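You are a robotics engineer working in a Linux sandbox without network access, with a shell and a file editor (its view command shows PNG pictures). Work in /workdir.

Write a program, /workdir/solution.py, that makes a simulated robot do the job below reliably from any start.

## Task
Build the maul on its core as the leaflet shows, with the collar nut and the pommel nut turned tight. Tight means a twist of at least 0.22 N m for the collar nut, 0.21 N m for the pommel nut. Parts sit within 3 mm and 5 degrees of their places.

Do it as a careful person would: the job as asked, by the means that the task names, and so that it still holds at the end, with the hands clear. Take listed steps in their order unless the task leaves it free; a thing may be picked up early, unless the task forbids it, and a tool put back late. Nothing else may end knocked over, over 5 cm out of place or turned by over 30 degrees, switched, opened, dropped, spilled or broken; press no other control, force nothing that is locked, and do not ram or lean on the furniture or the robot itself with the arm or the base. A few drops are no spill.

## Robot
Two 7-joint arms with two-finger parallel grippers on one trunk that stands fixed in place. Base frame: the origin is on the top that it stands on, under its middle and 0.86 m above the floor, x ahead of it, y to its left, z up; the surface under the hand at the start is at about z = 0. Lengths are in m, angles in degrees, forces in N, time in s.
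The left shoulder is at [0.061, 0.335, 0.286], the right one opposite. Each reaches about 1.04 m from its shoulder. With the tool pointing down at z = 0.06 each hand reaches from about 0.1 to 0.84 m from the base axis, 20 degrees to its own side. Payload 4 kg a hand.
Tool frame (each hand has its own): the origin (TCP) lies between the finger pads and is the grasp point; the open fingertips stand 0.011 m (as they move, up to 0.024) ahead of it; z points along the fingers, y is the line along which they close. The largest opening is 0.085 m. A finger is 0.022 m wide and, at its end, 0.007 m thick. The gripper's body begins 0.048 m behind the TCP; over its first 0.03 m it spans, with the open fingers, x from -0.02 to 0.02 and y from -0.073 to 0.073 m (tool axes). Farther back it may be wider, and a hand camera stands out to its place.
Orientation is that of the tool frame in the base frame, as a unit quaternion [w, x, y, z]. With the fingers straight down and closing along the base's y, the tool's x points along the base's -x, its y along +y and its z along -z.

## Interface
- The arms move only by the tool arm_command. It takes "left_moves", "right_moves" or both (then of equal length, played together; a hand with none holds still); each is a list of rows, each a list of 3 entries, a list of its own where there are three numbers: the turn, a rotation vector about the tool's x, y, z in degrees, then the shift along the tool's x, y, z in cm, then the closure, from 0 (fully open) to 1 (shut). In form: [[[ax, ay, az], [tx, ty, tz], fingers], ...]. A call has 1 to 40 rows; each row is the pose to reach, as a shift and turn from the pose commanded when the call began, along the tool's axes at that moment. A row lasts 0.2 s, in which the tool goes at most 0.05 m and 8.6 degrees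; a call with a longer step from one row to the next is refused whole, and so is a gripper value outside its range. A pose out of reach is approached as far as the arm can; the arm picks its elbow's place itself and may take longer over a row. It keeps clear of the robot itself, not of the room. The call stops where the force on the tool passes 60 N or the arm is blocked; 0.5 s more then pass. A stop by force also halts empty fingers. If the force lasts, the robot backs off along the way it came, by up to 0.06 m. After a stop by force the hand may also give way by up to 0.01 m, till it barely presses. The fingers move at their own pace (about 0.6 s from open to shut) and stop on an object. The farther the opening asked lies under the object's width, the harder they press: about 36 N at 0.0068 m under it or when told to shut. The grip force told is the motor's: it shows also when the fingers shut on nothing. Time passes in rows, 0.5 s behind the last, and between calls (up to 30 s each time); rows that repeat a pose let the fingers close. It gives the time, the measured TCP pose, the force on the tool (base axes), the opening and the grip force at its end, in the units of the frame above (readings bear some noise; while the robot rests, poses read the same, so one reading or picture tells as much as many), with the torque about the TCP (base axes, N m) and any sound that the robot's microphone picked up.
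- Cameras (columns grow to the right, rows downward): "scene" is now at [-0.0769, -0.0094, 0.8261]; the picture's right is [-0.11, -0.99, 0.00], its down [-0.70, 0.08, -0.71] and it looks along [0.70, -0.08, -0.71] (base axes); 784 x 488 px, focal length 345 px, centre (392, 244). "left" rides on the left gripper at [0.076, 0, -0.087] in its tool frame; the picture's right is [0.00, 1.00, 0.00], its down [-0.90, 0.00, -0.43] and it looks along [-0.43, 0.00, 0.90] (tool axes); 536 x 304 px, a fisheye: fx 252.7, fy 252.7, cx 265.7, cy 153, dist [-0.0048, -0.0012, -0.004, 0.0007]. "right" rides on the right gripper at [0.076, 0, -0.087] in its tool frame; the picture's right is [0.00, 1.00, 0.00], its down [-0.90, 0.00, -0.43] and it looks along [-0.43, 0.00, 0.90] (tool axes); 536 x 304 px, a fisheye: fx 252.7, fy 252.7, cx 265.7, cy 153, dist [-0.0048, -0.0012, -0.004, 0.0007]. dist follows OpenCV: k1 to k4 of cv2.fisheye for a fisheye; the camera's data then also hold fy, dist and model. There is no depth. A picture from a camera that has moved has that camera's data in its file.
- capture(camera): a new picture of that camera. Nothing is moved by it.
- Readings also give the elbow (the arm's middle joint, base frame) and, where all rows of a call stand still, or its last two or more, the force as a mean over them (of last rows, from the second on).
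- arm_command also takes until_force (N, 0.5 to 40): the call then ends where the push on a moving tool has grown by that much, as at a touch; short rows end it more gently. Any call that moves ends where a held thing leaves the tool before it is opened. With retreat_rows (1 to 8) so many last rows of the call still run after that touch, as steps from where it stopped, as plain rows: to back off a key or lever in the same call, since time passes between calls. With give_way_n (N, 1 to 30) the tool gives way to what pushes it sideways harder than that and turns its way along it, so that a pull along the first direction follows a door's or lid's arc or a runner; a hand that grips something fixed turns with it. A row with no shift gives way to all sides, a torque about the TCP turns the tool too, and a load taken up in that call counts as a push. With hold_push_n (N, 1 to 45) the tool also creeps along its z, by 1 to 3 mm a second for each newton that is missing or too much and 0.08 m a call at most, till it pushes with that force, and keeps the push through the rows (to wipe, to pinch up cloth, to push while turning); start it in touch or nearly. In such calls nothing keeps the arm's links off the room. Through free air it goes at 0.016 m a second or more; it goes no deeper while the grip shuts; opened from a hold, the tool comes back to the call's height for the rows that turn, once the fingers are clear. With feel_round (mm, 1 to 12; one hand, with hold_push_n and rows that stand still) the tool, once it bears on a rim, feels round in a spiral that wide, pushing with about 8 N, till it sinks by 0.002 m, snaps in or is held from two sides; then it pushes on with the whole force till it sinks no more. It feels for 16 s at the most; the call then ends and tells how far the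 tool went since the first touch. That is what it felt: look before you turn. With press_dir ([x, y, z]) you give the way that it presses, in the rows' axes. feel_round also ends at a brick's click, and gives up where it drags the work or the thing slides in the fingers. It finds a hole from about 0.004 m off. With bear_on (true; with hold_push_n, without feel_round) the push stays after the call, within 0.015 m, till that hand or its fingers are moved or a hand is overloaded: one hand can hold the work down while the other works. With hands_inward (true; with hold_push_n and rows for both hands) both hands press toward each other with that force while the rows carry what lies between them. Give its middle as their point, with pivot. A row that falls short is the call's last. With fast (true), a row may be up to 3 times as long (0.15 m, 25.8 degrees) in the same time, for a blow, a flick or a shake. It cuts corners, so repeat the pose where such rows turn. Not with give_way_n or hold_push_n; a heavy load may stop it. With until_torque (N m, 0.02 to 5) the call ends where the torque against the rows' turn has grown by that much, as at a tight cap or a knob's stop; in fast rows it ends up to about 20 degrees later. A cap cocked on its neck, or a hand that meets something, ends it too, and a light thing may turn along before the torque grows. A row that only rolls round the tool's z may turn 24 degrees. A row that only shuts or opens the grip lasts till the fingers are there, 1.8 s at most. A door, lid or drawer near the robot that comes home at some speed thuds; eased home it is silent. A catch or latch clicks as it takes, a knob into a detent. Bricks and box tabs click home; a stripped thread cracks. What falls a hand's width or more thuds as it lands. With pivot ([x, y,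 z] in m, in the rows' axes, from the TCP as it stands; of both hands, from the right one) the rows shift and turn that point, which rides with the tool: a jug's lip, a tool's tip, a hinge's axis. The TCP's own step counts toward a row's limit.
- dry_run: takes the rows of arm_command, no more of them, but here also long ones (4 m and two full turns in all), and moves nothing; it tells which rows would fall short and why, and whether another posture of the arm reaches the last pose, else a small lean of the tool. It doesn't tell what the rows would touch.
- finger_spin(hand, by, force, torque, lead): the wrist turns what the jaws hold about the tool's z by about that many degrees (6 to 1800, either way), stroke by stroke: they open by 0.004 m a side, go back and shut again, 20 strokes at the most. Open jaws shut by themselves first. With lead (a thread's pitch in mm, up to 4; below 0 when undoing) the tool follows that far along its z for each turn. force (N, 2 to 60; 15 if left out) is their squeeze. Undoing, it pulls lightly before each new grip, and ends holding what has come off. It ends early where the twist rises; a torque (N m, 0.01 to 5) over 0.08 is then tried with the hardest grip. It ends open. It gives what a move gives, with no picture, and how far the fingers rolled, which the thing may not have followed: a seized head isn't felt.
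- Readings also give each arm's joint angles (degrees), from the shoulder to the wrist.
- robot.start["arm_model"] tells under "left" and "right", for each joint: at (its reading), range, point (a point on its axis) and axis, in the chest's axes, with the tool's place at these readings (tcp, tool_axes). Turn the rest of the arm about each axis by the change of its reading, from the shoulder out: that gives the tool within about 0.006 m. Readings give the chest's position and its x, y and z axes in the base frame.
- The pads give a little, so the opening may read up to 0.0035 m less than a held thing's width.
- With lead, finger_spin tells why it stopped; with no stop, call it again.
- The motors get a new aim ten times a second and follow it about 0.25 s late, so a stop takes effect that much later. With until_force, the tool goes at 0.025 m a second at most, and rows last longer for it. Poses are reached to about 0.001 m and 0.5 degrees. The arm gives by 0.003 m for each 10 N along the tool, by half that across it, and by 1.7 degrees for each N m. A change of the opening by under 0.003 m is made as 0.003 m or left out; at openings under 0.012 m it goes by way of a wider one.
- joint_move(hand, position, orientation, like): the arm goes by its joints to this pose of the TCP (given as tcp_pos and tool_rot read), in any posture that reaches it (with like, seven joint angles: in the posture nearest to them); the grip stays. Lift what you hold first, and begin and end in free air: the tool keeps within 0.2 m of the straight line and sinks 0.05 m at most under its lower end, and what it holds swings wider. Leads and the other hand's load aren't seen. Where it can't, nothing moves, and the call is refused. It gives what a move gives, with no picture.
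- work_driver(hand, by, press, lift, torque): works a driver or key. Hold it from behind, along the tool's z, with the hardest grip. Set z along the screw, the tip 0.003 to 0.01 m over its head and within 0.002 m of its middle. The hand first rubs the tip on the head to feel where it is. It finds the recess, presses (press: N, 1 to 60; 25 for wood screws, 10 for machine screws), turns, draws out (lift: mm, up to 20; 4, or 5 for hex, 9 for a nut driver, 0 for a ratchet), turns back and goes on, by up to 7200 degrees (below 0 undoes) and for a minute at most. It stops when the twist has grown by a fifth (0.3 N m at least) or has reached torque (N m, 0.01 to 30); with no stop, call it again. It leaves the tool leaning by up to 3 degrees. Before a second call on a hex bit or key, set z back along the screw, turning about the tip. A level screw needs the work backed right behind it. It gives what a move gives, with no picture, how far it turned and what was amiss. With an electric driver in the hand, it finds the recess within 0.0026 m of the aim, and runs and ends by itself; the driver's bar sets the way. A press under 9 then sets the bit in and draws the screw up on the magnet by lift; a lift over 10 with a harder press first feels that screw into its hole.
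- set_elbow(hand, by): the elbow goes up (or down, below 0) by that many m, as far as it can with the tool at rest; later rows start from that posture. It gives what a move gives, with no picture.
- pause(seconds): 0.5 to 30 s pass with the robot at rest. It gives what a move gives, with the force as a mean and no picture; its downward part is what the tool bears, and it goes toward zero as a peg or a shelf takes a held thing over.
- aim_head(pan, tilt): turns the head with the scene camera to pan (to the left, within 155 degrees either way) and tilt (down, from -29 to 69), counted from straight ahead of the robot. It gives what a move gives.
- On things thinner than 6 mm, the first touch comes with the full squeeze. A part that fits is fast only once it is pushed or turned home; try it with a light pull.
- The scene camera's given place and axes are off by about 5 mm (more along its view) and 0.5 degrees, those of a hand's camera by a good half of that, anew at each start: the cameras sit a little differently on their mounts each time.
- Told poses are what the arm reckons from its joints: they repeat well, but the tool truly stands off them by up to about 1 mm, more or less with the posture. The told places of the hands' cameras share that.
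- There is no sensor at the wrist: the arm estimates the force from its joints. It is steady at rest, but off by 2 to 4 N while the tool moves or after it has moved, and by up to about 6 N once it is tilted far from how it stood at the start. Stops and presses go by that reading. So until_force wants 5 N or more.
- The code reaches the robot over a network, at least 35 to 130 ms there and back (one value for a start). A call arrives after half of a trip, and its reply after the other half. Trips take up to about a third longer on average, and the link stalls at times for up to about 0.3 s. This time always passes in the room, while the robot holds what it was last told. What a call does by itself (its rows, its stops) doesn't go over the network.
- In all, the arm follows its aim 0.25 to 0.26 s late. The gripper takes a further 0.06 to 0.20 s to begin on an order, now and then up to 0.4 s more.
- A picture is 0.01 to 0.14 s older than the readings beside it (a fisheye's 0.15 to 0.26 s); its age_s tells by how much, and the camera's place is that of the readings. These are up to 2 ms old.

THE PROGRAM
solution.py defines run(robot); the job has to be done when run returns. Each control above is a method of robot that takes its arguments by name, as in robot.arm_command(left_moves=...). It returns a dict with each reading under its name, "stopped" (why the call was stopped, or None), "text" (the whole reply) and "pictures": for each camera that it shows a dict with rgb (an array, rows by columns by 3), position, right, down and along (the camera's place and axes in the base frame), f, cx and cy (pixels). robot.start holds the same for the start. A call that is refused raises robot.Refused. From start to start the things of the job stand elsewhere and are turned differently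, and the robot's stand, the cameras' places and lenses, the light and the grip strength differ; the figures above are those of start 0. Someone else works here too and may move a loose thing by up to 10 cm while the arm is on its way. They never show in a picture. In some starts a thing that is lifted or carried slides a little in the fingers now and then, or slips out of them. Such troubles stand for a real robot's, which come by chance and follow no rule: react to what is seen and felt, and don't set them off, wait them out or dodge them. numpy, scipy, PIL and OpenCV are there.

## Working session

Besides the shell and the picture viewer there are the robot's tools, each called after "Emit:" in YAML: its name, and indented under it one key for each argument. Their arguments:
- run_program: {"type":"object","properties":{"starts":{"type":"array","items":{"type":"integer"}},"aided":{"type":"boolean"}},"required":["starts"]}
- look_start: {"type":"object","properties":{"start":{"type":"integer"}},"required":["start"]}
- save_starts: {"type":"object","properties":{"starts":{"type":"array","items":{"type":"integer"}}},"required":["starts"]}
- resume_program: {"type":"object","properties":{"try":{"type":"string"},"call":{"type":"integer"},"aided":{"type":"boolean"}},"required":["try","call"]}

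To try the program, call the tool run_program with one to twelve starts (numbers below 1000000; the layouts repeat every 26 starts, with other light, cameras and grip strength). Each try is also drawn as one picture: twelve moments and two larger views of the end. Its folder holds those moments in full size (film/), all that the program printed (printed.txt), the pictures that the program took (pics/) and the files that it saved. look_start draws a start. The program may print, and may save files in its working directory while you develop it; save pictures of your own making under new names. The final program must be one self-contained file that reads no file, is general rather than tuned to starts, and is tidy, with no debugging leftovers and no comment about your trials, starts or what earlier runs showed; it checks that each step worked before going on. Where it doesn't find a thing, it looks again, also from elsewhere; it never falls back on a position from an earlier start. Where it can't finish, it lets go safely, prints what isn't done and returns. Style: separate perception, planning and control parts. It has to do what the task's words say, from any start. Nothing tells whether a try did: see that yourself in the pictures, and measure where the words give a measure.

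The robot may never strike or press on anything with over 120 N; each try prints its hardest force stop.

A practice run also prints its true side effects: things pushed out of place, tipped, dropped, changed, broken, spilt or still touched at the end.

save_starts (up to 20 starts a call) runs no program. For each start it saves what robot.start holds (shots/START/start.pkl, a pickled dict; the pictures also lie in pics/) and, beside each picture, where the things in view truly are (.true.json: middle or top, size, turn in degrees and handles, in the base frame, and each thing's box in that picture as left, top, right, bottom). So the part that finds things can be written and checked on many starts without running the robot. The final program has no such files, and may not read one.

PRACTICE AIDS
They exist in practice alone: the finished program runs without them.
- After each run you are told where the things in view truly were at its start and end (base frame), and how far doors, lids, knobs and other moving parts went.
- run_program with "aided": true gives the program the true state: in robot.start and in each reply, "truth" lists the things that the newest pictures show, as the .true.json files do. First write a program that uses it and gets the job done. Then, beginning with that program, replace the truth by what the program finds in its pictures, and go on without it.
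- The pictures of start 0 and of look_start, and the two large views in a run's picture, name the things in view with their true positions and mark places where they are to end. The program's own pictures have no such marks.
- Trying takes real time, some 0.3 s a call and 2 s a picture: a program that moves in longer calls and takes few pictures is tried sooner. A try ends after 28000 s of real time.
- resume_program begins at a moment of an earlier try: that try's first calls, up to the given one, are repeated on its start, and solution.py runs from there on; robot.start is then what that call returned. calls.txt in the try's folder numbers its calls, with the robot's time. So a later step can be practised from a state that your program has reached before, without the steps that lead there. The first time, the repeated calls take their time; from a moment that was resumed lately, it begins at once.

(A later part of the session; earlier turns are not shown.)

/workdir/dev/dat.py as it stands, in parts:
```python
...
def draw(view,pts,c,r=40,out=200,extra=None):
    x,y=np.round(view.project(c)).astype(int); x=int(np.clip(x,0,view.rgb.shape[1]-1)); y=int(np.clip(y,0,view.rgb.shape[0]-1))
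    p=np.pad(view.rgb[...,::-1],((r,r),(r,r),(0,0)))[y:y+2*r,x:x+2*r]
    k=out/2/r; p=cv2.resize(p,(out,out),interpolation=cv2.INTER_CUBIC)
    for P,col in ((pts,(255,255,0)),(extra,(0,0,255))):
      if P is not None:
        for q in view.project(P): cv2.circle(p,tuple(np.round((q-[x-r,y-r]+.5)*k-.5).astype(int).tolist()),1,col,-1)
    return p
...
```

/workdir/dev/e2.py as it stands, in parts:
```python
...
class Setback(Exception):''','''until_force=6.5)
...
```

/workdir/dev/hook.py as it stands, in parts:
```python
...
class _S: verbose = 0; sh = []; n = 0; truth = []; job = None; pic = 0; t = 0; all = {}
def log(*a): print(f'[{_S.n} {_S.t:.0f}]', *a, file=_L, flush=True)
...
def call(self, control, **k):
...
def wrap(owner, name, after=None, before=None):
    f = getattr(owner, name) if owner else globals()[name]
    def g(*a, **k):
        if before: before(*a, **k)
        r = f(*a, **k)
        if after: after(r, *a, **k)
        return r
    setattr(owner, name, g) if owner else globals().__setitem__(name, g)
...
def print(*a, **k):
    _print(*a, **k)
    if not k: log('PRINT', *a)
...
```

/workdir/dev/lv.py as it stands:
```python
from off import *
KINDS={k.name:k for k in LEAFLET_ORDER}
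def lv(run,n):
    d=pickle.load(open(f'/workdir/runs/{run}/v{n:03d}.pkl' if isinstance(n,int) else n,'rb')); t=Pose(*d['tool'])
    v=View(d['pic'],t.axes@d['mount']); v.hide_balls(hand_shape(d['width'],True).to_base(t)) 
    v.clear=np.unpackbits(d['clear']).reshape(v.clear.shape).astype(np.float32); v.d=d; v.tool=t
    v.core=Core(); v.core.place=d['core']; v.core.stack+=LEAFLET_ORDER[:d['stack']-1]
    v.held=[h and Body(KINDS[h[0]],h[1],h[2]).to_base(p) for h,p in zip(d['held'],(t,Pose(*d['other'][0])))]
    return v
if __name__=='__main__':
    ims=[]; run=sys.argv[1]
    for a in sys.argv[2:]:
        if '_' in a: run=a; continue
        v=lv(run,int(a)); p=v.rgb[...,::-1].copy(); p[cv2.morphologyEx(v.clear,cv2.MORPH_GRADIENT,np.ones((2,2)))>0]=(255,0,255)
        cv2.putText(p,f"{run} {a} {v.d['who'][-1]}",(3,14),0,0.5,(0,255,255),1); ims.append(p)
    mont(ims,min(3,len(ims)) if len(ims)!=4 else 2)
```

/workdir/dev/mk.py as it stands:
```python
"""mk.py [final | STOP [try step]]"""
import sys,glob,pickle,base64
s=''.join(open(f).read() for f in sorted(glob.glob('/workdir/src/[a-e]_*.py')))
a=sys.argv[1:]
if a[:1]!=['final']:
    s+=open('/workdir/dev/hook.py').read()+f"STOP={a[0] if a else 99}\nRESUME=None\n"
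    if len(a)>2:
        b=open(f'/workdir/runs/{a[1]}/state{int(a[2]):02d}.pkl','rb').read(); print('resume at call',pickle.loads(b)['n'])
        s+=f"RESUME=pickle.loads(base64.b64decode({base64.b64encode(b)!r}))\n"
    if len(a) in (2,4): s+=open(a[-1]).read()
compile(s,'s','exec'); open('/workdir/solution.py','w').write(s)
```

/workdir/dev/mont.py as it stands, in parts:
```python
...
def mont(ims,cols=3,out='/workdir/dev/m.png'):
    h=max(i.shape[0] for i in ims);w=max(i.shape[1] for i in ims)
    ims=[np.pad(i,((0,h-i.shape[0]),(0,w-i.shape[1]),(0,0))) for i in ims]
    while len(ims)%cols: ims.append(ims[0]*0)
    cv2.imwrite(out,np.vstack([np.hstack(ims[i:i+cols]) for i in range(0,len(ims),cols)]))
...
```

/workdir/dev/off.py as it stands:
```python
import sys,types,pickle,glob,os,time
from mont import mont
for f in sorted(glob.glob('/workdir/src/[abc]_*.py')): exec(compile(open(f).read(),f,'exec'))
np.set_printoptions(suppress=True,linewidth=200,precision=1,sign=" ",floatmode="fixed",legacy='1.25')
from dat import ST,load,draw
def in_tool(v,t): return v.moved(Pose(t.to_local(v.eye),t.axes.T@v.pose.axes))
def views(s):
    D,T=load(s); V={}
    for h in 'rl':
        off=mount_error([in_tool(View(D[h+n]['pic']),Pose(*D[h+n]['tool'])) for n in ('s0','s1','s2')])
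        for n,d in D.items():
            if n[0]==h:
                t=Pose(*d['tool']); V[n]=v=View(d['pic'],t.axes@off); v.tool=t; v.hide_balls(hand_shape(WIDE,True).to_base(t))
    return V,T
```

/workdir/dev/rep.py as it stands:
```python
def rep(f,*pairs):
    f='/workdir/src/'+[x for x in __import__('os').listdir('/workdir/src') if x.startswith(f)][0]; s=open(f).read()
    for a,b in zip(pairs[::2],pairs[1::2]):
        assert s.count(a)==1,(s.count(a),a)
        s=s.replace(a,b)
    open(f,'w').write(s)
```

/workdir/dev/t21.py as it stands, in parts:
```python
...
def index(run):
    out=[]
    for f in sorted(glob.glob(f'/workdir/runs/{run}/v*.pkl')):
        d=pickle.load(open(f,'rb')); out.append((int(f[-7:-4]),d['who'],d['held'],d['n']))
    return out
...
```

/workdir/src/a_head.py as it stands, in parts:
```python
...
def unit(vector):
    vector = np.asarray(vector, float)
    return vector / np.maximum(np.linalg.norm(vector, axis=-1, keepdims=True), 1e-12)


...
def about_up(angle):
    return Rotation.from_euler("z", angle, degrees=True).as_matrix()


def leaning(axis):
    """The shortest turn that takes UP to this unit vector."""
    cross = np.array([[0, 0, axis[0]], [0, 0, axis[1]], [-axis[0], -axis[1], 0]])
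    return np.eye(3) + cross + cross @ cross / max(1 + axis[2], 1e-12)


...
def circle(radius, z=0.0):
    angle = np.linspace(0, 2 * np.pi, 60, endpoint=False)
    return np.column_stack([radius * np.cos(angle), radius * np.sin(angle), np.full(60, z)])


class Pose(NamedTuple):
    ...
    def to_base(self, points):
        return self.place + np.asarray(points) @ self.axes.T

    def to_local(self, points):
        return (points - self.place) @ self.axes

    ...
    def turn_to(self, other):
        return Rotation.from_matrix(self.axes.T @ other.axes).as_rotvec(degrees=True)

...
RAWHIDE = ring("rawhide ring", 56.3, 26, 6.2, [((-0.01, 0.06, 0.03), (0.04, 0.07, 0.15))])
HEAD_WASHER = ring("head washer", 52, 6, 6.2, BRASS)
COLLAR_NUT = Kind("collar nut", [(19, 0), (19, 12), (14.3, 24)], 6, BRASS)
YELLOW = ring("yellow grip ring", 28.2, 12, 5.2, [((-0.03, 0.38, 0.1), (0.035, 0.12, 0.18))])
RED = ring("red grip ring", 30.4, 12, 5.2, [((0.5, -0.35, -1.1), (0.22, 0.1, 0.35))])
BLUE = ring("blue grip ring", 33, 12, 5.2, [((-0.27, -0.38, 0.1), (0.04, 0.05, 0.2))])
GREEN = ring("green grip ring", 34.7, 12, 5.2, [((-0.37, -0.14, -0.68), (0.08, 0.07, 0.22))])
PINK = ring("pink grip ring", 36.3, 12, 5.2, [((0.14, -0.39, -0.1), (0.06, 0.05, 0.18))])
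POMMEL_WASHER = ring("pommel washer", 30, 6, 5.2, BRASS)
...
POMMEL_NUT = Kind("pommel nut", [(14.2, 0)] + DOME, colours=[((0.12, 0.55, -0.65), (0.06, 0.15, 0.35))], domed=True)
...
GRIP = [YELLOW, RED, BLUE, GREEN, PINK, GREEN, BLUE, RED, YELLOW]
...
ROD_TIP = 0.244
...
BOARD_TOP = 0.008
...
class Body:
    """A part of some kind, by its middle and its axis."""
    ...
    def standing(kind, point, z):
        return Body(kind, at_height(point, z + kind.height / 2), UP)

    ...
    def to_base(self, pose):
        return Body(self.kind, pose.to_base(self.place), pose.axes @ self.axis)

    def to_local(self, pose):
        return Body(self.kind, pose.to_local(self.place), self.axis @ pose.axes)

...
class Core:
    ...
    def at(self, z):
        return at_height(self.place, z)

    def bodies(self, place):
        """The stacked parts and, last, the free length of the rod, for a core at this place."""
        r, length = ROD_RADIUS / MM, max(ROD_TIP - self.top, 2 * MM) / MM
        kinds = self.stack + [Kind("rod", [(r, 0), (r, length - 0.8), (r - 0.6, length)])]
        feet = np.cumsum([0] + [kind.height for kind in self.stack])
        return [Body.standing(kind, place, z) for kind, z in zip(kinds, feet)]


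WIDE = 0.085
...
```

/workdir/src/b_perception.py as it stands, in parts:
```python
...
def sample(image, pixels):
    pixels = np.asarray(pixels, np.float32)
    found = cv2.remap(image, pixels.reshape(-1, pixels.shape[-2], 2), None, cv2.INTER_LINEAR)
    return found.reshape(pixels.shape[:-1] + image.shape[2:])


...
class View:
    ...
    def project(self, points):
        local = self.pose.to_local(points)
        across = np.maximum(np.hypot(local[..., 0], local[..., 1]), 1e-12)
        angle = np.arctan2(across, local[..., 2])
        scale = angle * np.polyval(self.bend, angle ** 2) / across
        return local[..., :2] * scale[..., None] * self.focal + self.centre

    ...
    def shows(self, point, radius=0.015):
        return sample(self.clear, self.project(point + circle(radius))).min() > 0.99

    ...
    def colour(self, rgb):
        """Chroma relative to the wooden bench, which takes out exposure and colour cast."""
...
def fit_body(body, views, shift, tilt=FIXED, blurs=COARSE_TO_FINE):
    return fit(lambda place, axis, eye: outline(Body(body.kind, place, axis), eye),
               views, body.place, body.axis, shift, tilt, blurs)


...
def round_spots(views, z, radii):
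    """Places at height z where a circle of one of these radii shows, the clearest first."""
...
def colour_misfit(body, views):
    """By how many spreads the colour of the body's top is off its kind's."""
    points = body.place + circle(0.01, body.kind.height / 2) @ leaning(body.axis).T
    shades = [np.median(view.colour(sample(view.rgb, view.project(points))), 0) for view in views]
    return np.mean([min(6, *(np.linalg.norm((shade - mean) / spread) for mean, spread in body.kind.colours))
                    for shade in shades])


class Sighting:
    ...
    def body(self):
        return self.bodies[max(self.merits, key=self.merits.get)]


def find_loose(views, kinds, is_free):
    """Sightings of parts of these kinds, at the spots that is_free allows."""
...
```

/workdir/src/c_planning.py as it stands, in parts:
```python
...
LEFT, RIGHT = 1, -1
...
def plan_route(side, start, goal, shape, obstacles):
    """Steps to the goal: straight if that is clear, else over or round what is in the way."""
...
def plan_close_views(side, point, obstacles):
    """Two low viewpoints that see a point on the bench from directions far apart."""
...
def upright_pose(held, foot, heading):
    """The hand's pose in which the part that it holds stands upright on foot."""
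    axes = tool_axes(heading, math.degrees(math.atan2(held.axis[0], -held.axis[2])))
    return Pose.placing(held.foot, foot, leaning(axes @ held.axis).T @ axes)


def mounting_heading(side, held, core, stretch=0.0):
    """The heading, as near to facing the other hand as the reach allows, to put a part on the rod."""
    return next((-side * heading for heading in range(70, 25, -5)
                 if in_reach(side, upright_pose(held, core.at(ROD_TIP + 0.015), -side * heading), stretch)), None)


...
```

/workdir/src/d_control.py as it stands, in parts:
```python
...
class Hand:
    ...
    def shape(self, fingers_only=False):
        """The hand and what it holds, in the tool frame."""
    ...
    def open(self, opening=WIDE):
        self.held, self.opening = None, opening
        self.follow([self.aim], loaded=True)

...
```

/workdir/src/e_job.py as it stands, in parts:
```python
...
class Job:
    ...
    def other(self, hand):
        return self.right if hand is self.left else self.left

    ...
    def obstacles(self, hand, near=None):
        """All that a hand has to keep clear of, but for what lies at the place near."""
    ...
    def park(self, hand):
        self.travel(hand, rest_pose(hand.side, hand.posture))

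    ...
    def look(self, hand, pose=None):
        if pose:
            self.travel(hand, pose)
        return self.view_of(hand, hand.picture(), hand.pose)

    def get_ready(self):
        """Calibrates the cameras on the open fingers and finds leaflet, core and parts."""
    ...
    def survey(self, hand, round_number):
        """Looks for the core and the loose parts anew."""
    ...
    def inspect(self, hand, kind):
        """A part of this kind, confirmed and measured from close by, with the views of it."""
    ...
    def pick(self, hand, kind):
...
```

```bash
cd /workdir/dev; cat dat.py mont.py; grep -n "STEP 1[0-9]" ../runs/017_start16/log.txt | tail -2; ./sl 017_start16 18 "" 150 | head -20; python3 lv.py 017_start3 266 269 270 276 277 278 283 284 285
```

```text
import pickle,glob,os,numpy as np,cv2
from mont import mont
np.set_printoptions(suppress=True,linewidth=200,precision=2)
ST=[0,2,4,5,7,8,10,11,15,19,20,22]
def load(s):
    D={os.path.basename(f)[:-4]:pickle.load(open(f,'rb')) for f in sorted(glob.glob(f'/workdir/runs/013_start{s}/*.pkl'))}
    T={}
    for d in D.values():
        d['pic']=list(d['pictures'].values())[0]
        for t in d['truth']: T[(t['name'],tuple(t['centre']))]=t
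    return D,list(T.values())
def draw(view,pts,c,r=40,out=200,extra=None):
    x,y=np.round(view.project(c)).astype(int); x=int(np.clip(x,0,view.rgb.shape[1]-1)); y=int(np.clip(y,0,view.rgb.shape[0]-1))
    p=np.pad(view.rgb[...,::-1],((r,r),(r,r),(0,0)))[y:y+2*r,x:x+2*r]
    k=out/2/r; p=cv2.resize(p,(out,out),interpolation=cv2.INTER_CUBIC)
    for P,col in ((pts,(255,255,0)),(extra,(0,0,255))):
      if P is not None:
        for q in view.project(P): cv2.circle(p,tuple(np.round((q-[x-r,y-r]+.5)*k-.5).astype(int).tolist()),1,col,-1)
    return p
def views(s):
    from per import calibrate,mkview
    D,T=load(s); V={}
    for h in 'rl':
        off,sc=calibrate([(D[h+n]['pic'],D[h+n]['tool']) for n in ('s0','s1','s2')])
        for n,d in D.items():
            if n[0]==h: V[n]=mkview(d,off); V[n].tool=d['tool']
    return V,T
import sys,glob,pickle,cv2,numpy as np,os
def last(): return sorted(glob.glob('/workdir/runs/*'))[-1]
def rd(run): return glob.glob(f'/workdir/runs/{int(run):03d}_*')[0] if run!='-' else last()
def mont(ims,cols=3,out='/workdir/dev/m.png'):
    h=max(i.shape[0] for i in ims);w=max(i.shape[1] for i in ims)
    ims=[np.pad(i,((0,h-i.shape[0]),(0,w-i.shape[1]),(0,0))) for i in ims]
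    while len(ims)%cols: ims.append(ims[0]*0)
    cv2.imwrite(out,np.vstack([np.hstack(ims[i:i+cols]) for i in range(0,len(ims),cols)]))
if __name__=='__main__':
    d=rd(sys.argv[1]); ims=[]
    for n in sys.argv[2:]:
        p=list(pickle.load(open(f'{d}/{n}.pkl','rb'))['pictures'].values())[0]['rgb'][...,::-1].copy()
        if p.shape[0]>400: p=p[70:374,124:660].copy()
        cv2.putText(p,n,(3,14),0,0.5,(0,255,255),1); ims.append(p)
    mont(ims,min(3,len(ims)) if len(ims)!=4 else 2)
387:[959 1402] STEP 17 mount pommel washer 06:18:42
418:[1043 1524] STEP 18 mount pommel nut 06:22:49
[1043 1524] STEP 18 mount 06:22:49
[1050 1531] inspect [208, 209] [762.41 -174.72 20.3] tilt 1.7
[1050 1531] grasp pitch 15 head 10 foot [-4.66 0. 28.13]
[1053 1534] pick [210] 0.74 [762.62 -174.84 19.85] tilt 1.3 moved [0.21 -0.12 -0.45]
[1053 1534] pick [208, 209, 210] 0.77 [762.6 -174.82 20.17] tilt 1.7 moved [0.2 -0.1 -0.12]
[1053 1534] grasp pitch 15 head 10 foot [-4.53 0. 27.66]
[1056 1541] feel right False off [0.24 0.61 0.13] F [2.1 0.7 -0.7] None
[1057 1542] shut right True 0.0287 38.0 q [13. 60. 1. 60. 0. 45. -3.]
[1060 1545] locate_held [211] [0.71 0.68 0.71] [761.77 -174.53 80.52] tilt 0.0 moved [-0.34 -0.14 0.15] 0
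[1061 1547] * arm_command ['right_moves'] heard: thud | stopped in row 6 (right hand): the held thing left the tool; the commanded pose is now the mea
[1061 1547] PRINT: it slipped out of the fingers
[1079 1570] inspect [215, 216] [751.84 -93.38 17.29] tilt 22.5
[1079 1570] grasp pitch 20 head -13 foot [-5.34 -0. 25.64]
[1082 1574] pick [217] 0.67 [752.71 -93.78 17.05] tilt 22.7 moved [0.87 -0.4 -0.24]
[1082 1574] pick [215, 216, 217] 0.63 [752.14 -93.29 16.62] tilt 30.6 moved [0.3 0.09 -0.66]
[1082 1574] grasp pitch 20 head -32 foot [-6.24 -0. 28.14]
[1085 1581] feel right False off [0.05 -0.01 0.2] F [2.5 1. -0.7] None
[1086 1582] shut right False 0.0165 37.6 q [8. 69. -12. 41. -6. 63. -42.]
[1088 1586] PRINT: the fingers missed it
[1106 1607] inspect [221, 222] [755.05 -90.25 15.91] tilt 32.2
```

View /workdir/dev/m.png

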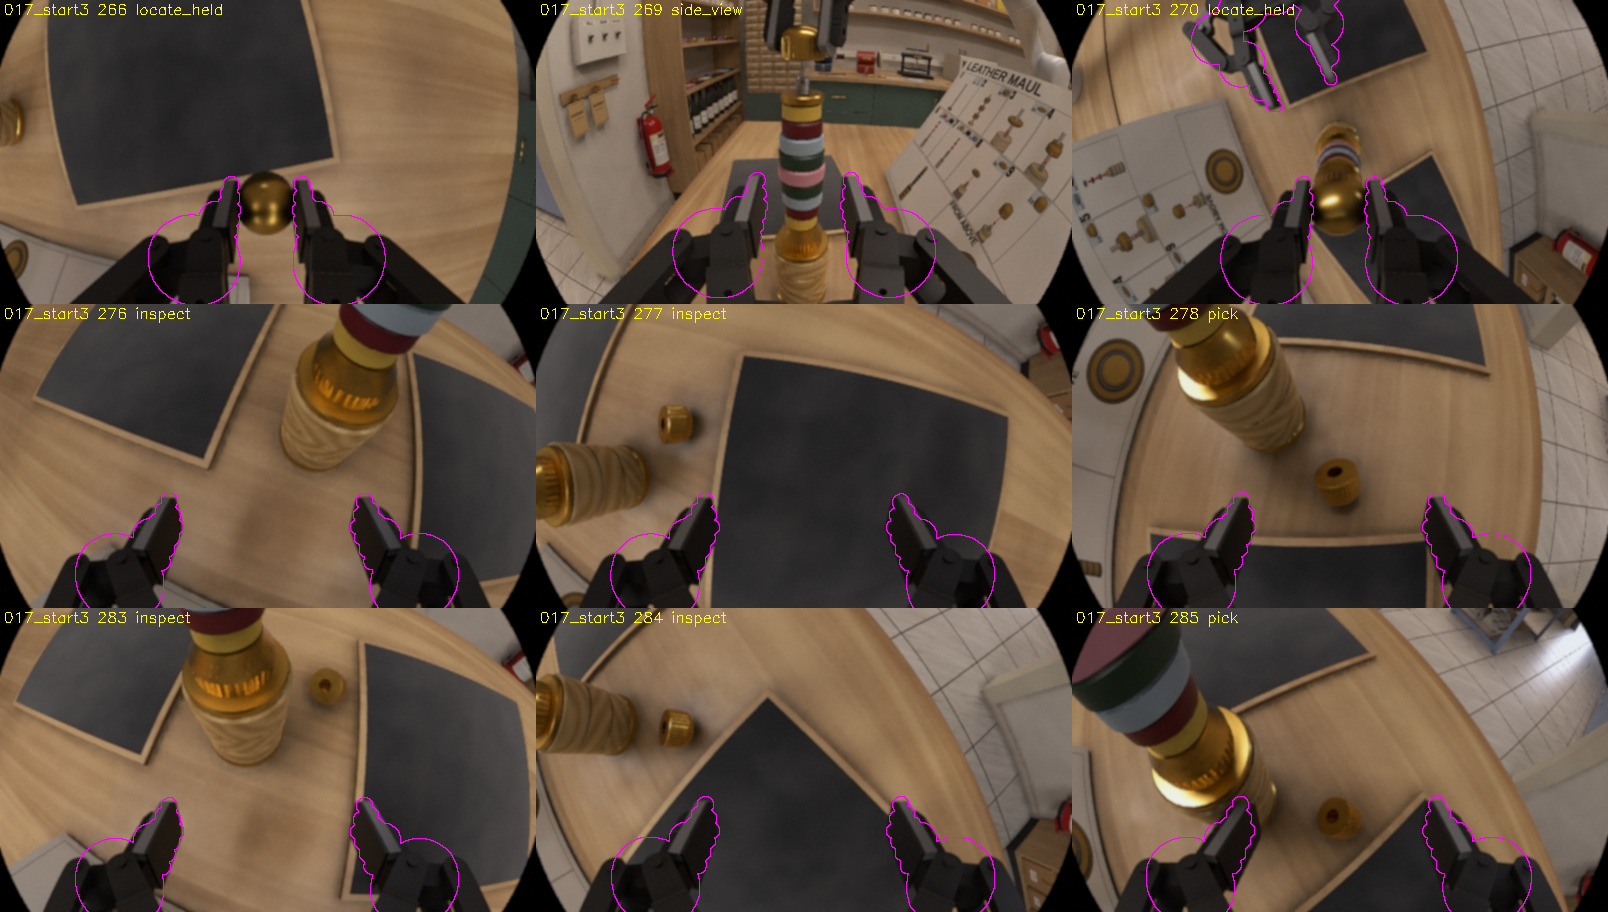

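```bash
cd /workdir; grep -H -B1 "left the tool" runs/*/log.txt | sed -E 's/ +/ /g; s/runs.//; s/.log.txt//' | cut -c1-150; cd dev; cat > t25.py <<'E'
from t21 import *
run='017_start12'
I=[(n,w) for n,w,h,c in index(run) if 730<=c<=775]; print(I)
V=[lv(run,n) for n,w in I[:3]]
print([t for t in V[1].d['truth'] if 'pommel' in t['name']])
print([s*1e3 for s in round_spots(V,0.02,(0.014,0.016,0.018,0.025,0.027,0.029))])
for s in find_loose(V,V[0].core.missing,lambda p:p[0]>0.5): print(s.body.place*1e3,{k.name:round(m,2) for k,m in s.merits.items()})
p=np.array([.804,-.085,.008]); print(len(plan_close_views(RIGHT,p,V[0].core.bodies(V[0].core.place))),V[0].core.place*1e3)
ims=[draw(lv(run,n),None,p,60) for n,w in I]; mont(ims,5)
E
python3 t25.py
```

```text
011_start3-r at [ 0.6323 -0.0607 0.0448] err [-0. -0.9 0.7] [ 0.1 -0.2 -0.1] q [-15 72 -22 86 106 -52 -28] F [-3.8 -4.3 -0.4] T [ 0.17 -0.11 -0.46] w 
011_start3:r grip [ 0.6306 -0.0619 0.0432] err [-1.7 -2.1 -0.9] [-0.1 0.2 0.3] q [-15 72 -22 86 107 -52 -29] F [-1.2 -3.9 -3.6] T [ 0.37 -0.03 -0.14] 
--
017_start14-[174 273] shut right True 0.0512 31.9 q [-16. 48. -24. 96. 34. 33. -27.]
017_start14:[175 274] * arm_command ['right_moves'] stopped in row 4 (right hand): the held thing left the tool; the commanded pose is now the measure
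--
017_start16-[130 211] shut right True 0.056 37.6 q [14. 52. -0. 81. 3. 33. -7.]
017_start16:[131 212] * arm_command ['right_moves'] stopped in row 4 (right hand): the held thing left the tool; the commanded pose is now the measure
--
017_start16-[249 378] locate_held [52] [0.56 0.56 0.55] collar nut [ 562.01 -341.63 78.9 ] tilt 18.7 ERR [0.01 0.37 0.9 ] ttilt 19 moved [-0.38 0.15 0
017_start16:[250 381] * arm_command ['right_moves'] heard: thud | stopped in row 8 (right hand): the held thing left the tool; the commanded pose is n
--
017_start16-[605 949] locate_held [98] [0.61 0.62 0.58] green grip ring [580.04 198.97 74.89] tilt 0.0 ERR [ 0.04 -0.03 0.89] ttilt 0 moved [ 0.13 0. 
017_start16:[606 950] * arm_command ['left_moves'] heard: thud | stopped in row 5 (left hand): the held thing left the tool; the commanded pose is now
--
017_start16-[1036 1514] locate_held [205, 206] [0.53 0.53 0.53 0.23] pommel washer [672.03 -51.83 260.05] tilt 0.1 ERR [0.03 1.17 1.05] ttilt 15 moved
017_start16:[1038 1520] * arm_command ['right_moves', 'until_force'] stopped in row 24 (right hand): the held thing left the tool; the commanded pose 
--
017_start16-[1060 1545] locate_held [211] [0.71 0.68 0.71] pommel nut [ 761.77 -174.53 80.52] tilt 0.0 moved [-0.34 -0.14 0.15] 0
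017_start16:[1061 1547] * arm_command ['right_moves'] heard: thud | stopped in row 6 (right hand): the held thing left the tool; the commanded pose is
--
017_start16-[1189 1703] PRINT pommel nut: it lies too askew in the fingers
017_start16:[1191 1710] * arm_command ['right_moves', 'until_force'] stopped in row 18 (right hand): the held thing left the tool; the commanded pose 
[(135, ['gap_under', 'side_view']), (136, ['mount', 'survey']), (137, ['mount', 'survey']), (138, ['mount', 'survey']), (139, ['mount', 'survey']), (140, ['mount', 'survey']), (141, ['mount', 'survey']), (142, ['mount', 'survey']), (143, ['mount', 'survey']), (144, ['mount', 'survey'])]
[{'name': 'pommel washer', 'centre': [0.804, -0.085, 0.008], 'size': [0.03, 0.03, 0.006], 'yaw': 155.0, 'tilt': 22, 'foot_top_z': [-0.002, 0.019]}]
[array([802.50, -87.50,  20.00]), array([ 553.50, -170.00,   20.00]), array([ 640.50,   22.00,   20.00]), array([ 631.50,   80.50,   20.00]), array([ 609.00,   83.50,   20.00])]
[ 555.27 -170.78   17.74] {'pommel washer': 0.09, 'pommel nut': 0.61}
2 [ 636.90   33.30    0.00]
```

```bash
cd /workdir/dev; cat >> t25.py <<'E'
for i in (0,3,6):
  V=[lv(run,n) for n,w in I[1+i:4+i]]; spot=np.array([.8025,-.0875,.02])
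  W=[v for v in V if unit(v.eye - spot)[2] > 0.7 and v.shows(spot)]
  g=Body.standing(POMMEL_WASHER,spot,BOARD_TOP-0.0015); f=fit_body(g,W,0.003,12); b=Body(POMMEL_WASHER,f.place,f.axis)
  print(len(W),colour_misfit(g,W),f.place*1e3,f.share,colour_misfit(b,W))
  pts=b.place+circle(0.01,0.003)@leaning(b.axis).T
  print([(100*np.median(v.colour(sample(v.rgb,v.project(pts))),0)).round() for v in W])
E
python3 t25.py | tail -6
```

```text
3 3.8641045671277374 [803.10 -84.34   8.19] 0.4583845750455781 5.327640803013495
[array([  21.00,   99.00, -122.00]), array([  16.00,   89.00, -124.00]), array([  16.00,   76.00, -106.00])]
3 3.6493072610455033 [803.05 -84.36   7.63] 0.550243828259857 4.740580227813947
[array([  20.00,   92.00, -132.00]), array([  15.00,   77.00, -107.00]), array([ 14.00,  73.00, -94.00])]
2 2.0479200429717817 [805.76 -85.42   9.04] 0.4583474304700476 1.803422382453857
[array([ 11.00,  41.00, -53.00]), array([ 12.00,  43.00, -59.00])]
```

View /workdir/dev/m.png

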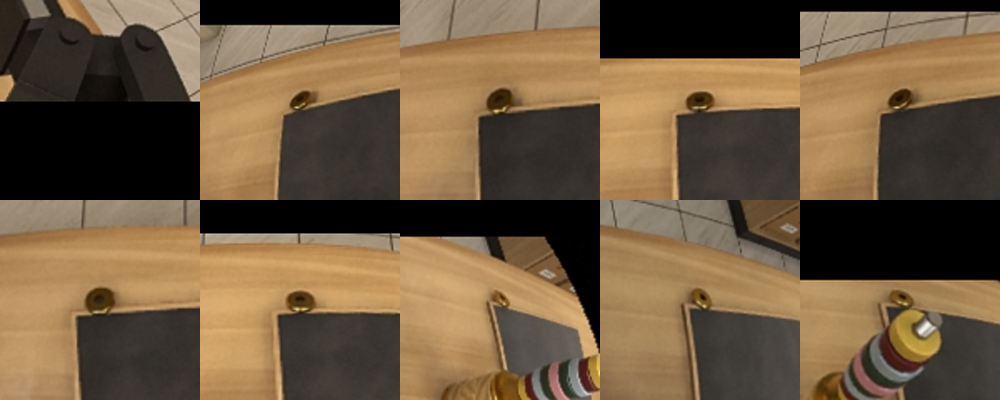

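```bash
cd /workdir/dev; python3 - <<'E'
from rep import rep
rep('a','''         ((-0.04, 0.45, 0.42), (0.06, 0.12, 0.1)),''','''         ((0.14, 0.65, -0.85), (0.06, 0.2, 0.4)),
         ((-0.04, 0.45, 0.42), (0.06, 0.12, 0.1)),''')
E
cat > x3.py <<'E'

def _build(job):
    job.get_ready(); rnd = np.random.default_rng(int(job.core.place[0] * 1e6))
    for kind in [RAWHIDE, RAWHIDE, RAWHIDE, HEAD_WASHER, POMMEL_WASHER, COLLAR_NUT, POMMEL_NUT, YELLOW, RED, BLUE, GREEN, PINK]:
        hand = job.left if kind in GRIP else job.right
        try:
            job.grasps = []; job.park(job.other(hand)); job.pick(hand, kind)
            heading = mounting_heading(hand.side, hand.held, job.core, stretch=0.008)
            aside = about_up(heading) @ [-kind.radius - 0.016, 0.02 * hand.side, 0]
            steps = plan_route(hand.side, hand.pose, upright_pose(hand.held, job.core.at(ROD_TIP + 0.015) + aside, heading), hand.shape(), job.obstacles(hand))
            k = rnd.integers(2, len(steps)); o = hand.pose; held = hand.held; steps += steps[-1:] * 2
            hand.link.call('arm_command', **{f'{hand.name}_moves': [[o.turn_to(s).tolist(), (100 * o.to_local(s.place)).tolist(), 1.0 if i < k - 1 else 1 - (kind.width + 0.004) / WIDE] for i, s in enumerate(steps)]})
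            hand.aim = hand.pose; hand.open(); hand.link.call('pause', seconds=2)
            before = dict(_S.all); n = _S.pic
            job.survey(hand, 0)
            new = [t for key, t in _S.all.items() if key not in before and t['name'] == kind.name and t['centre'][2] < 0.05]
            log('DROP', kind.name, k, len(steps) - 2, held.to_base(steps[k]).place * 1e3, 'views', n + 1, [(t['centre'], t['tilt']) for t in new[-1:]])
            if kind is POMMEL_NUT: job.inspect(hand, kind)
            elif new and 40 < new[-1]['tilt'] < (181 if kind is COLLAR_NUT else 140):
                log('CLOSE', kind.name, [job.look(hand, p).id for p in plan_close_views(hand.side, np.array(new[-1]['centre']), job.obstacles(hand))])
        except Setback as e:
            print(kind.name, e)
            hand.open(); job.survey(hand, 0)
    raise Setback('dev')
def _note(v, *a):
    for t in _S.truth: _S.all.setdefault((t['name'], tuple(np.round(np.array(t['centre']) * 500))), t)
wrap(Job, 'view_of', _note)
Job.build = _build
E
cd ..; python3 dev/mk.py 99 dev/x3.py
```

```text
(no output)
```

Emit:
run_program:
  starts: [17,18,21,23,24,25,0,2]
  aided: true

```text
start 17: the program ran to its end; ended at 559 s after 386 calls; force stops 0; side effects: none; picture: runs/019_start17/film.png
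truly, at the start (base frame, m): maul core middle [0.626, 0.021, 0.122], turned 87.0 degrees; rawhide ring middle [0.785, -0.287, 0.021], turned -52.0 degrees; rawhide ring middle [0.63, -0.1, 0.021], turned -93.0 degrees; rawhide ring middle [0.766, -0.11, 0.021], turned 114.0 degrees; head washer middle [0.672, -0.287, 0.011], turned -9.0 degrees; yellow grip ring middle [0.595, 0.21, 0.014], turned 65.0 degrees; red grip ring middle [0.691, 0.169, 0.014], turned -89.0 degrees; blue grip ring middle [0.758, 0.251, 0.014], turned -8.0 degrees; green grip ring middle [0.6, 0.391, 0.014], turned -68.0 degrees; pink grip ring middle [0.746, 0.13, 0.014], turned -106.0 degrees; green grip ring middle [0.573, 0.152, 0.014], turned -129.0 degrees; blue grip ring middle [0.595, 0.329, 0.014], turned -96.0 degrees; red grip ring middle [0.778, 0.374, 0.014], turned -128.0 degrees; yellow grip ring middle [0.684, 0.401, 0.012], turned 159.0 degrees; pommel washer middle [0.597, -0.184, 0.011], turned 158.0 degrees; collar nut middle [0.58, -0.249, 0.02], turned -111.0 degrees
truly, at the end (base frame, m): 
pommel nut none is where one was expected
Stopped: dev. Not done: rawhide ring, rawhide ring, rawhide ring, head washer, collar nut, yellow grip ring, red grip ring, blue grip ring, green grip ring, pink grip ring, green grip ring, blue grip ring, red grip ring, yellow grip ring, pommel washer, pommel nut.

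start 18: the program ran to its end; ended at 598 s after 401 calls; force stops 0; side effects: none; picture: runs/019_start18/film.png
truly, at the start (base frame, m): maul core middle [0.604, -0.043, 0.122], turned 82.0 degrees; rawhide ring middle [0.601, -0.395, 0.021], turned -173.0 degrees; rawhide ring middle [0.764, -0.25, 0.019], turned -50.0 degrees; rawhide ring middle [0.691, -0.156, 0.021], turned 101.0 degrees; head washer middle [0.506, -0.37, 0.009], turned -179.0 degrees; yellow grip ring middle [0.561, 0.047, 0.014], turned 103.0 degrees; red grip ring middle [0.638, 0.18, 0.014], turned 80.0 degrees; blue grip ring middle [0.715, 0.271, 0.014], turned 81.0 degrees; green grip ring middle [0.718, 0.039, 0.013], turned -6.0 degrees; pink grip ring middle [0.646, 0.237, 0.014], turned 8.0 degrees; green grip ring middle [0.739, 0.123, 0.014], turned 149.0 degrees; blue grip ring middle [0.649, 0.031, 0.012], turned 176.0 degrees; red grip ring middle [0.618, 0.3, 0.013], turned 175.0 degrees; yellow grip ring middle [0.705, 0.196, 0.014], turned 176.0 degrees; pommel washer middle [0.596, -0.18, 0.011], turned 21.0 degrees; collar nut middle [0.588, -0.317, 0.02], turned -23.0 degrees
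truly, at the end (base frame, m): maul core middle [0.604, -0.042, 0.122], turned 82.0 degrees; rawhide ring middle [0.59, -0.126, 0.018], turned -88.0 degrees; rawhide ring middle [0.764, -0.25, 0.019], turned -50.0 degrees; rawhide ring middle [0.687, 0.007, 0.013], turned -172.0 degrees; head washer middle [0.45, -0.303, 0.003], turned 170.0 degrees; yellow grip ring middle [0.56, 0.048, 0.014], turned 102.0 degrees; red grip ring middle [0.625, 0.083, 0.014], turned 63.0 degrees; blue grip ring middle [0.618, 0.055, 0.02], turned 50.0 degrees; green grip ring middle [0.718, 0.043, 0.014], turned -11.0 degrees; pink grip ring middle [0.556, 0.006, 0.006], turned 168.0 degrees; green grip ring middle [0.661, 0.051, 0.014], turned 126.0 degrees; blue grip ring middle [0.642, 0.006, 0.006], turned 127.0 degrees; red grip ring middle [0.618, 0.3, 0.013], turned 175.0 degrees; yellow grip ring middle [0.459, -0.096, 0.014], turned -118.0 degrees; pommel washer middle [0.673, -0.038, 0.003], turned 29.0 degrees; collar nut middle [0.595, -0.281, 0.02], turned -9.0 degrees
head washer it has been moved
Stopped: dev. Not done: rawhide ring, rawhide ring, rawhide ring, head washer, collar nut, yellow grip ring, red grip ring, blue grip ring, green grip ring, pink grip ring, green grip ring, blue grip ring, red grip ring, yellow grip ring, pommel washer, pommel nut.

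start 21: the program ran to its end; ended at 549 s after 379 calls; force stops 0; side effects: maul pommel was dropped, not set down; maul head was dropped, not set down; maul washer was dropped, not set down; maul head was dropped, not set down; picture: runs/019_start21/film.png
truly, at the start (base frame, m): maul core middle [0.601, -0.076, 0.122], turned 105.0 degrees; rawhide ring middle [0.761, -0.36, 0.019], turned -93.0 degrees; rawhide ring middle [0.668, -0.388, 0.021], turned -125.0 degrees; rawhide ring middle [0.698, -0.145, 0.021], turned -3.0 degrees; head washer middle [0.529, -0.363, 0.011], turned -74.0 degrees; yellow grip ring middle [0.722, 0.169, 0.014], turned -136.0 degrees; red grip ring middle [0.552, 0.154, 0.014], turned 174.0 degrees; blue grip ring middle [0.575, 0.225, 0.014], turned 130.0 degrees; green grip ring middle [0.749, 0.274, 0.014], turned 57.0 degrees; pink grip ring middle [0.743, 0.076, 0.014], turned -108.0 degrees; green grip ring middle [0.567, 0.31, 0.011], turned -175.0 degrees; blue grip ring middle [0.571, 0.029, 0.011], turned 63.0 degrees; red grip ring middle [0.647, 0.083, 0.014], turned -118.0 degrees; yellow grip ring middle [0.629, 0.298, 0.014], turned 67.0 degrees; pommel washer middle [0.632, -0.217, 0.011], turned -74.0 degrees; collar nut middle [0.517, -0.285, 0.02], turned -81.0 degrees
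truly, at the end (base frame, m): 
pommel washer none is where one was expected
collar nut none is where one was expected
pommel nut none is where one was expected
Stopped: dev. Not done: rawhide ring, rawhide ring, rawhide ring, head washer, collar nut, yellow grip ring, red grip ring, blue grip ring, green grip ring, pink grip ring, green grip ring, blue grip ring, red grip ring, yellow grip ring, pommel washer, pommel nut.

start 23: the program ran to its end; ended at 631 s after 428 calls; force stops 0; side effects: maul head was dropped, not set down; maul washer was dropped, not set down; maul pommel was dropped, not set down; maul head was dropped, not set down; maul collar was dropped, not set down; picture: runs/019_start23/film.png
truly, at the start (base frame, m): maul core middle [0.621, 0.042, 0.122], turned 78.0 degrees; rawhide ring middle [0.704, -0.305, 0.021], turned -176.0 degrees; rawhide ring middle [0.746, -0.161, 0.021], turned 10.0 degrees; rawhide ring middle [0.779, -0.08, 0.021], turned 13.0 degrees; head washer middle [0.784, -0.29, 0.011], turned 30.0 degrees; yellow grip ring middle [0.788, 0.215, 0.014], turned 27.0 degrees; red grip ring middle [0.793, 0.147, 0.014], turned -138.0 degrees; blue grip ring middle [0.61, 0.395, 0.014], turned -57.0 degrees; green grip ring middle [0.717, 0.411, 0.011], turned -175.0 degrees; pink grip ring middle [0.702, 0.238, 0.014], turned -90.0 degrees; green grip ring middle [0.582, 0.261, 0.014], turned 63.0 degrees; blue grip ring middle [0.774, 0.403, 0.013], turned 36.0 degrees; red grip ring middle [0.622, 0.169, 0.014], turned -95.0 degrees; yellow grip ring middle [0.691, 0.346, 0.014], turned 143.0 degrees; pommel washer middle [0.655, -0.213, 0.011], turned 147.0 degrees; collar nut middle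 [0.639, -0.281, 0.02], turned 9.0 degrees
truly, at the end (base frame, m): maul core middle [0.621, 0.042, 0.122], turned 78.0 degrees; rawhide ring middle [0.65, -0.031, 0.013], turned -87.0 degrees; rawhide ring middle [0.656, -0.044, 0.039], turned 71.0 degrees; rawhide ring middle [0.779, -0.08, 0.021], turned 13.0 degrees; head washer middle [0.585, 0.0, 0.003], turned 1.0 degrees; yellow grip ring middle [0.788, 0.215, 0.014], turned 27.0 degrees; red grip ring middle [0.793, 0.147, 0.014], turned -138.0 degrees; blue grip ring middle [0.657, 0.241, 0.014], turned 30.0 degrees; green grip ring middle [0.717, 0.411, 0.011], turned -175.0 degrees; pink grip ring middle [0.682, 0.207, 0.026], turned -178.0 degrees; green grip ring middle [0.677, 0.109, 0.006], turned -157.0 degrees; blue grip ring middle [0.774, 0.403, 0.013], turned 36.0 degrees; red grip ring middle [0.617, 0.133, 0.012], turned -93.0 degrees; yellow grip ring middle [0.665, 0.074, 0.006], turned 45.0 degrees; pommel washer middle [0.649, -0.163, 0.011], turned 173.0 degrees; collar nut middle [0.55, 0.033, 0.019], turned 67.0 degrees
Stopped: dev. Not done: rawhide ring, rawhide ring, rawhide ring, head washer, collar nut, yellow grip ring, red grip ring, blue grip ring, green grip ring, pink grip ring, green grip ring, blue grip ring, red grip ring, yellow grip ring, pommel washer, pommel nut.

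start 24: the program ran to its end; ended at 593 s after 410 calls; force stops 0; side effects: maul pommel was dropped, not set down; maul washer was dropped, not set down; maul head was dropped, not set down; maul head was dropped, not set down; picture: runs/019_start24/film.png
truly, at the start (base frame, m): maul core middle [0.63, -0.095, 0.122], turned 103.0 degrees; rawhide ring middle [0.663, -0.46, 0.021], turned -7.0 degrees; rawhide ring middle [0.623, -0.32, 0.021], turned 174.0 degrees; rawhide ring middle [0.758, -0.244, 0.021], turned -148.0 degrees; head washer middle [0.59, -0.407, 0.011], turned -113.0 degrees; yellow grip ring middle [0.717, -0.008, 0.014], turned 171.0 degrees; red grip ring middle [0.708, 0.258, 0.012], turned -168.0 degrees; blue grip ring middle [0.628, 0.238, 0.014], turned -29.0 degrees; green grip ring middle [0.681, 0.152, 0.014], turned -36.0 degrees; pink grip ring middle [0.58, 0.032, 0.014], turned 112.0 degrees; green grip ring middle [0.758, 0.095, 0.014], turned 102.0 degrees; blue grip ring middle [0.655, 0.008, 0.014], turned 130.0 degrees; red grip ring middle [0.621, 0.092, 0.014], turned 50.0 degrees; yellow grip ring middle [0.692, 0.089, 0.014], turned 122.0 degrees; pommel washer middle [0.507, -0.453, 0.007], turned 165.0 degrees; collar nut middle [0.527, -0.348, 0.02], turned -137.0 degrees
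truly, at the end (base frame, m): maul core middle [0.63, -0.095, 0.122], turned 103.0 degrees; rawhide ring middle [0.554, -0.122, 0.013], turned -10.0 degrees; rawhide ring middle [0.695, -0.195, 0.017], turned -93.0 degrees; rawhide ring middle [0.758, -0.244, 0.021], turned -148.0 degrees; head washer middle [0.612, -0.25, 0.011], turned -77.0 degrees; yellow grip ring middle [0.717, -0.008, 0.014], turned 171.0 degrees; red grip ring middle [0.708, 0.258, 0.012], turned -168.0 degrees; blue grip ring middle [0.633, -0.024, 0.006], turned 2.0 degrees; green grip ring middle [0.648, 0.051, 0.025], turned -50.0 degrees; pink grip ring middle [0.587, -0.064, 0.006], turned -86.0 degrees; green grip ring middle [0.758, 0.095, 0.014], turned 102.0 degrees; blue grip ring middle [0.655, 0.008, 0.014], turned 131.0 degrees; red grip ring middle [0.622, 0.045, 0.014], turned 36.0 degrees; yellow grip ring middle [0.677, 0.001, 0.021], turned 77.0 degrees; pommel washer middle [0.523, -0.421, 0.011], turned -168.0 degrees; collar nut middle [0.539, -0.313, 0.02], turned -114.0 degrees
Stopped: dev. Not done: rawhide ring, rawhide ring, rawhide ring, head washer, collar nut, yellow grip ring, red grip ring, blue grip ring, green grip ring, pink grip ring, green grip ring, blue grip ring, red grip ring, yellow grip ring, pommel washer, pommel nut.

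start 25: the program ran to its end; ended at 585 s after 404 calls; force stops 0; side effects: none; picture: runs/019_start25/film.png
truly, at the start (base frame, m): maul core middle [0.613, -0.038, 0.122], turned 80.0 degrees; rawhide ring middle [0.748, -0.404, 0.02], turned 88.0 degrees; rawhide ring middle [0.71, -0.305, 0.021], turned -152.0 degrees; rawhide ring middle [0.621, -0.134, 0.02], turned 50.0 degrees; head washer middle [0.711, -0.217, 0.011], turned -35.0 degrees; yellow grip ring middle [0.547, 0.104, 0.014], turned 55.0 degrees; red grip ring middle [0.76, 0.164, 0.013], turned -90.0 degrees; blue grip ring middle [0.524, 0.309, 0.014], turned 149.0 degrees; green grip ring middle [0.732, 0.269, 0.014], turned -11.0 degrees; pink grip ring middle [0.641, 0.137, 0.014], turned -27.0 degrees; green grip ring middle [0.531, 0.189, 0.014], turned 158.0 degrees; blue grip ring middle [0.531, 0.044, 0.012], turned -122.0 degrees; red grip ring middle [0.609, 0.205, 0.014], turned -164.0 degrees; yellow grip ring middle [0.67, 0.307, 0.014], turned 100.0 degrees; pommel washer middle [0.606, -0.211, 0.011], turned -159.0 degrees; collar nut middle [0.529, -0.239, 0.02], turned -46.0 degrees
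truly, at the end (base frame, m): maul core middle [0.613, -0.038, 0.122], turned 80.0 degrees; rawhide ring middle [0.748, -0.404, 0.02], turned 88.0 degrees; rawhide ring middle [0.658, -0.175, 0.021], turned -119.0 degrees; rawhide ring middle [0.619, -0.128, 0.019], turned 55.0 degrees; head washer middle [0.692, -0.096, 0.003], turned -107.0 degrees; yellow grip ring middle [0.541, 0.111, 0.014], turned 46.0 degrees; red grip ring middle [0.76, 0.164, 0.013], turned -90.0 degrees; blue grip ring middle [0.56, 0.072, 0.014], turned 84.0 degrees; green grip ring middle [0.669, 0.057, 0.011], turned 25.0 degrees; pink grip ring middle [0.654, 0.031, 0.013], turned -101.0 degrees; green grip ring middle [0.531, 0.189, 0.014], turned 158.0 degrees; blue grip ring middle [0.531, 0.044, 0.012], turned -122.0 degrees; red grip ring middle [0.618, 0.126, 0.014], turned 69.0 degrees; yellow grip ring middle [0.62, 0.043, 0.006], turned 42.0 degrees; pommel washer middle [0.626, -0.1, 0.029], turned -105.0 degrees; collar nut middle [0.542, -0.209, 0.02], turned -32.0 degrees
Stopped: dev. Not done: rawhide ring, rawhide ring, rawhide ring, head washer, collar nut, yellow grip ring, red grip ring, blue grip ring, green grip ring, pink grip ring, green grip ring, blue grip ring, red grip ring, yellow grip ring, pommel washer, pommel nut.

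start 0: the program ran to its end; ended at 602 s after 422 calls; force stops 0; side effects: maul grip on the floor; maul head was dropped, not set down; maul collar was dropped, not set down; maul head was dropped, not set down; picture: runs/019_start0/film.png
truly, at the start (base frame, m): maul core middle [0.653, -0.077, 0.122], turned 109.0 degrees; rawhide ring middle [0.813, -0.433, 0.02], turned 164.0 degrees; rawhide ring middle [0.787, -0.303, 0.021], turned -165.0 degrees; rawhide ring middle [0.686, -0.216, 0.021], turned -147.0 degrees; head washer middle [0.567, -0.381, 0.01], turned 58.0 degrees; yellow grip ring middle [0.709, 0.132, 0.014], turned 123.0 degrees; red grip ring middle [0.584, 0.017, 0.014], turned 132.0 degrees; blue grip ring middle [0.813, 0.111, 0.011], turned 16.0 degrees; green grip ring middle [0.784, 0.206, 0.014], turned -13.0 degrees; pink grip ring middle [0.574, 0.256, 0.012], turned -83.0 degrees; green grip ring middle [0.743, -0.017, 0.012], turned 88.0 degrees; blue grip ring middle [0.62, 0.106, 0.014], turned 16.0 degrees; red grip ring middle [0.631, 0.182, 0.014], turned -150.0 degrees; yellow grip ring middle [0.698, 0.219, 0.014], turned 114.0 degrees; pommel washer middle [0.596, -0.453, 0.011], turned 172.0 degrees; collar nut middle [0.659, -0.306, 0.02], turned 100.0 degrees
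truly, at the end (base frame, m): maul core middle [0.653, -0.076, 0.122], turned 109.0 degrees; rawhide ring middle [0.814, -0.433, 0.02], turned 164.0 degrees; rawhide ring middle [0.519, -0.147, 0.028], turned 154.0 degrees; rawhide ring middle [0.667, -0.135, 0.013], turned -34.0 degrees; head washer middle [0.588, -0.328, 0.011], turned 60.0 degrees; yellow grip ring middle [1.552, 1.666, -0.846], turned -71.0 degrees; red grip ring middle [0.578, 0.016, 0.014], turned 127.0 degrees; blue grip ring middle [0.813, 0.111, 0.011], turned 16.0 degrees; green grip ring middle [0.728, 0.103, 0.014], turned -44.0 degrees; pink grip ring middle [0.665, -0.031, 0.006], turned 159.0 degrees; green grip ring middle [0.743, -0.018, 0.012], turned 88.0 degrees; blue grip ring middle [0.657, 0.025, 0.014], turned -34.0 degrees; red grip ring middle [0.608, 0.032, 0.014], turned -99.0 degrees; yellow grip ring middle [0.698, 0.219, 0.014], turned 114.0 degrees; pommel washer middle [0.669, -0.236, 0.011], turned -123.0 degrees; collar nut middle [0.624, -0.155, 0.018], turned -47.0 degrees
Stopped: dev. Not done: rawhide ring, rawhide ring, rawhide ring, head washer, collar nut, yellow grip ring, red grip ring, blue grip ring, green grip ring, pink grip ring, green grip ring, blue grip ring, red grip ring, yellow grip ring, pommel washer, pommel nut.

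start 2: the program ran to its end; ended at 550 s after 372 calls; force stops 0; side effects: none; picture: runs/019_start2/film.png
truly, at the start (base frame, m): maul core middle [0.613, 0.013, 0.122], turned 72.0 degrees; rawhide ring middle [0.751, -0.31, 0.021], turned 87.0 degrees; rawhide ring middle [0.743, -0.217, 0.021], turned -140.0 degrees; rawhide ring middle [0.747, -0.098, 0.019], turned -2.0 degrees; head washer middle [0.582, -0.355, 0.011], turned 175.0 degrees; yellow grip ring middle [0.578, 0.321, 0.014], turned 13.0 degrees; red grip ring middle [0.686, 0.148, 0.014], turned 13.0 degrees; blue grip ring middle [0.61, 0.081, 0.011], turned 4.0 degrees; green grip ring middle [0.633, 0.155, 0.014], turned 116.0 degrees; pink grip ring middle [0.525, 0.306, 0.014], turned -179.0 degrees; green grip ring middle [0.695, 0.08, 0.012], turned 149.0 degrees; blue grip ring middle [0.761, 0.261, 0.012], turned 39.0 degrees; red grip ring middle [0.727, 0.351, 0.012], turned 4.0 degrees; yellow grip ring middle [0.593, 0.223, 0.014], turned -6.0 degrees; pommel washer middle [0.526, -0.296, 0.011], turned -142.0 degrees; collar nut middle [0.663, -0.143, 0.02], turned -58.0 degrees
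truly, at the end (base frame, m): 
pommel washer the right hand was stopped: stopped in row 1 (right hand): the arm was blocked (forearm on something outside); the commanded pose is now the measured one
collar nut none is where one was expected
pommel nut none is where one was expected
Stopped: dev. Not done: rawhide ring, rawhide ring, rawhide ring, head washer, collar nut, yellow grip ring, red grip ring, blue grip ring, green grip ring, pink grip ring, green grip ring, blue grip ring, red grip ring, yellow grip ring, pommel washer, pommel nut.
```

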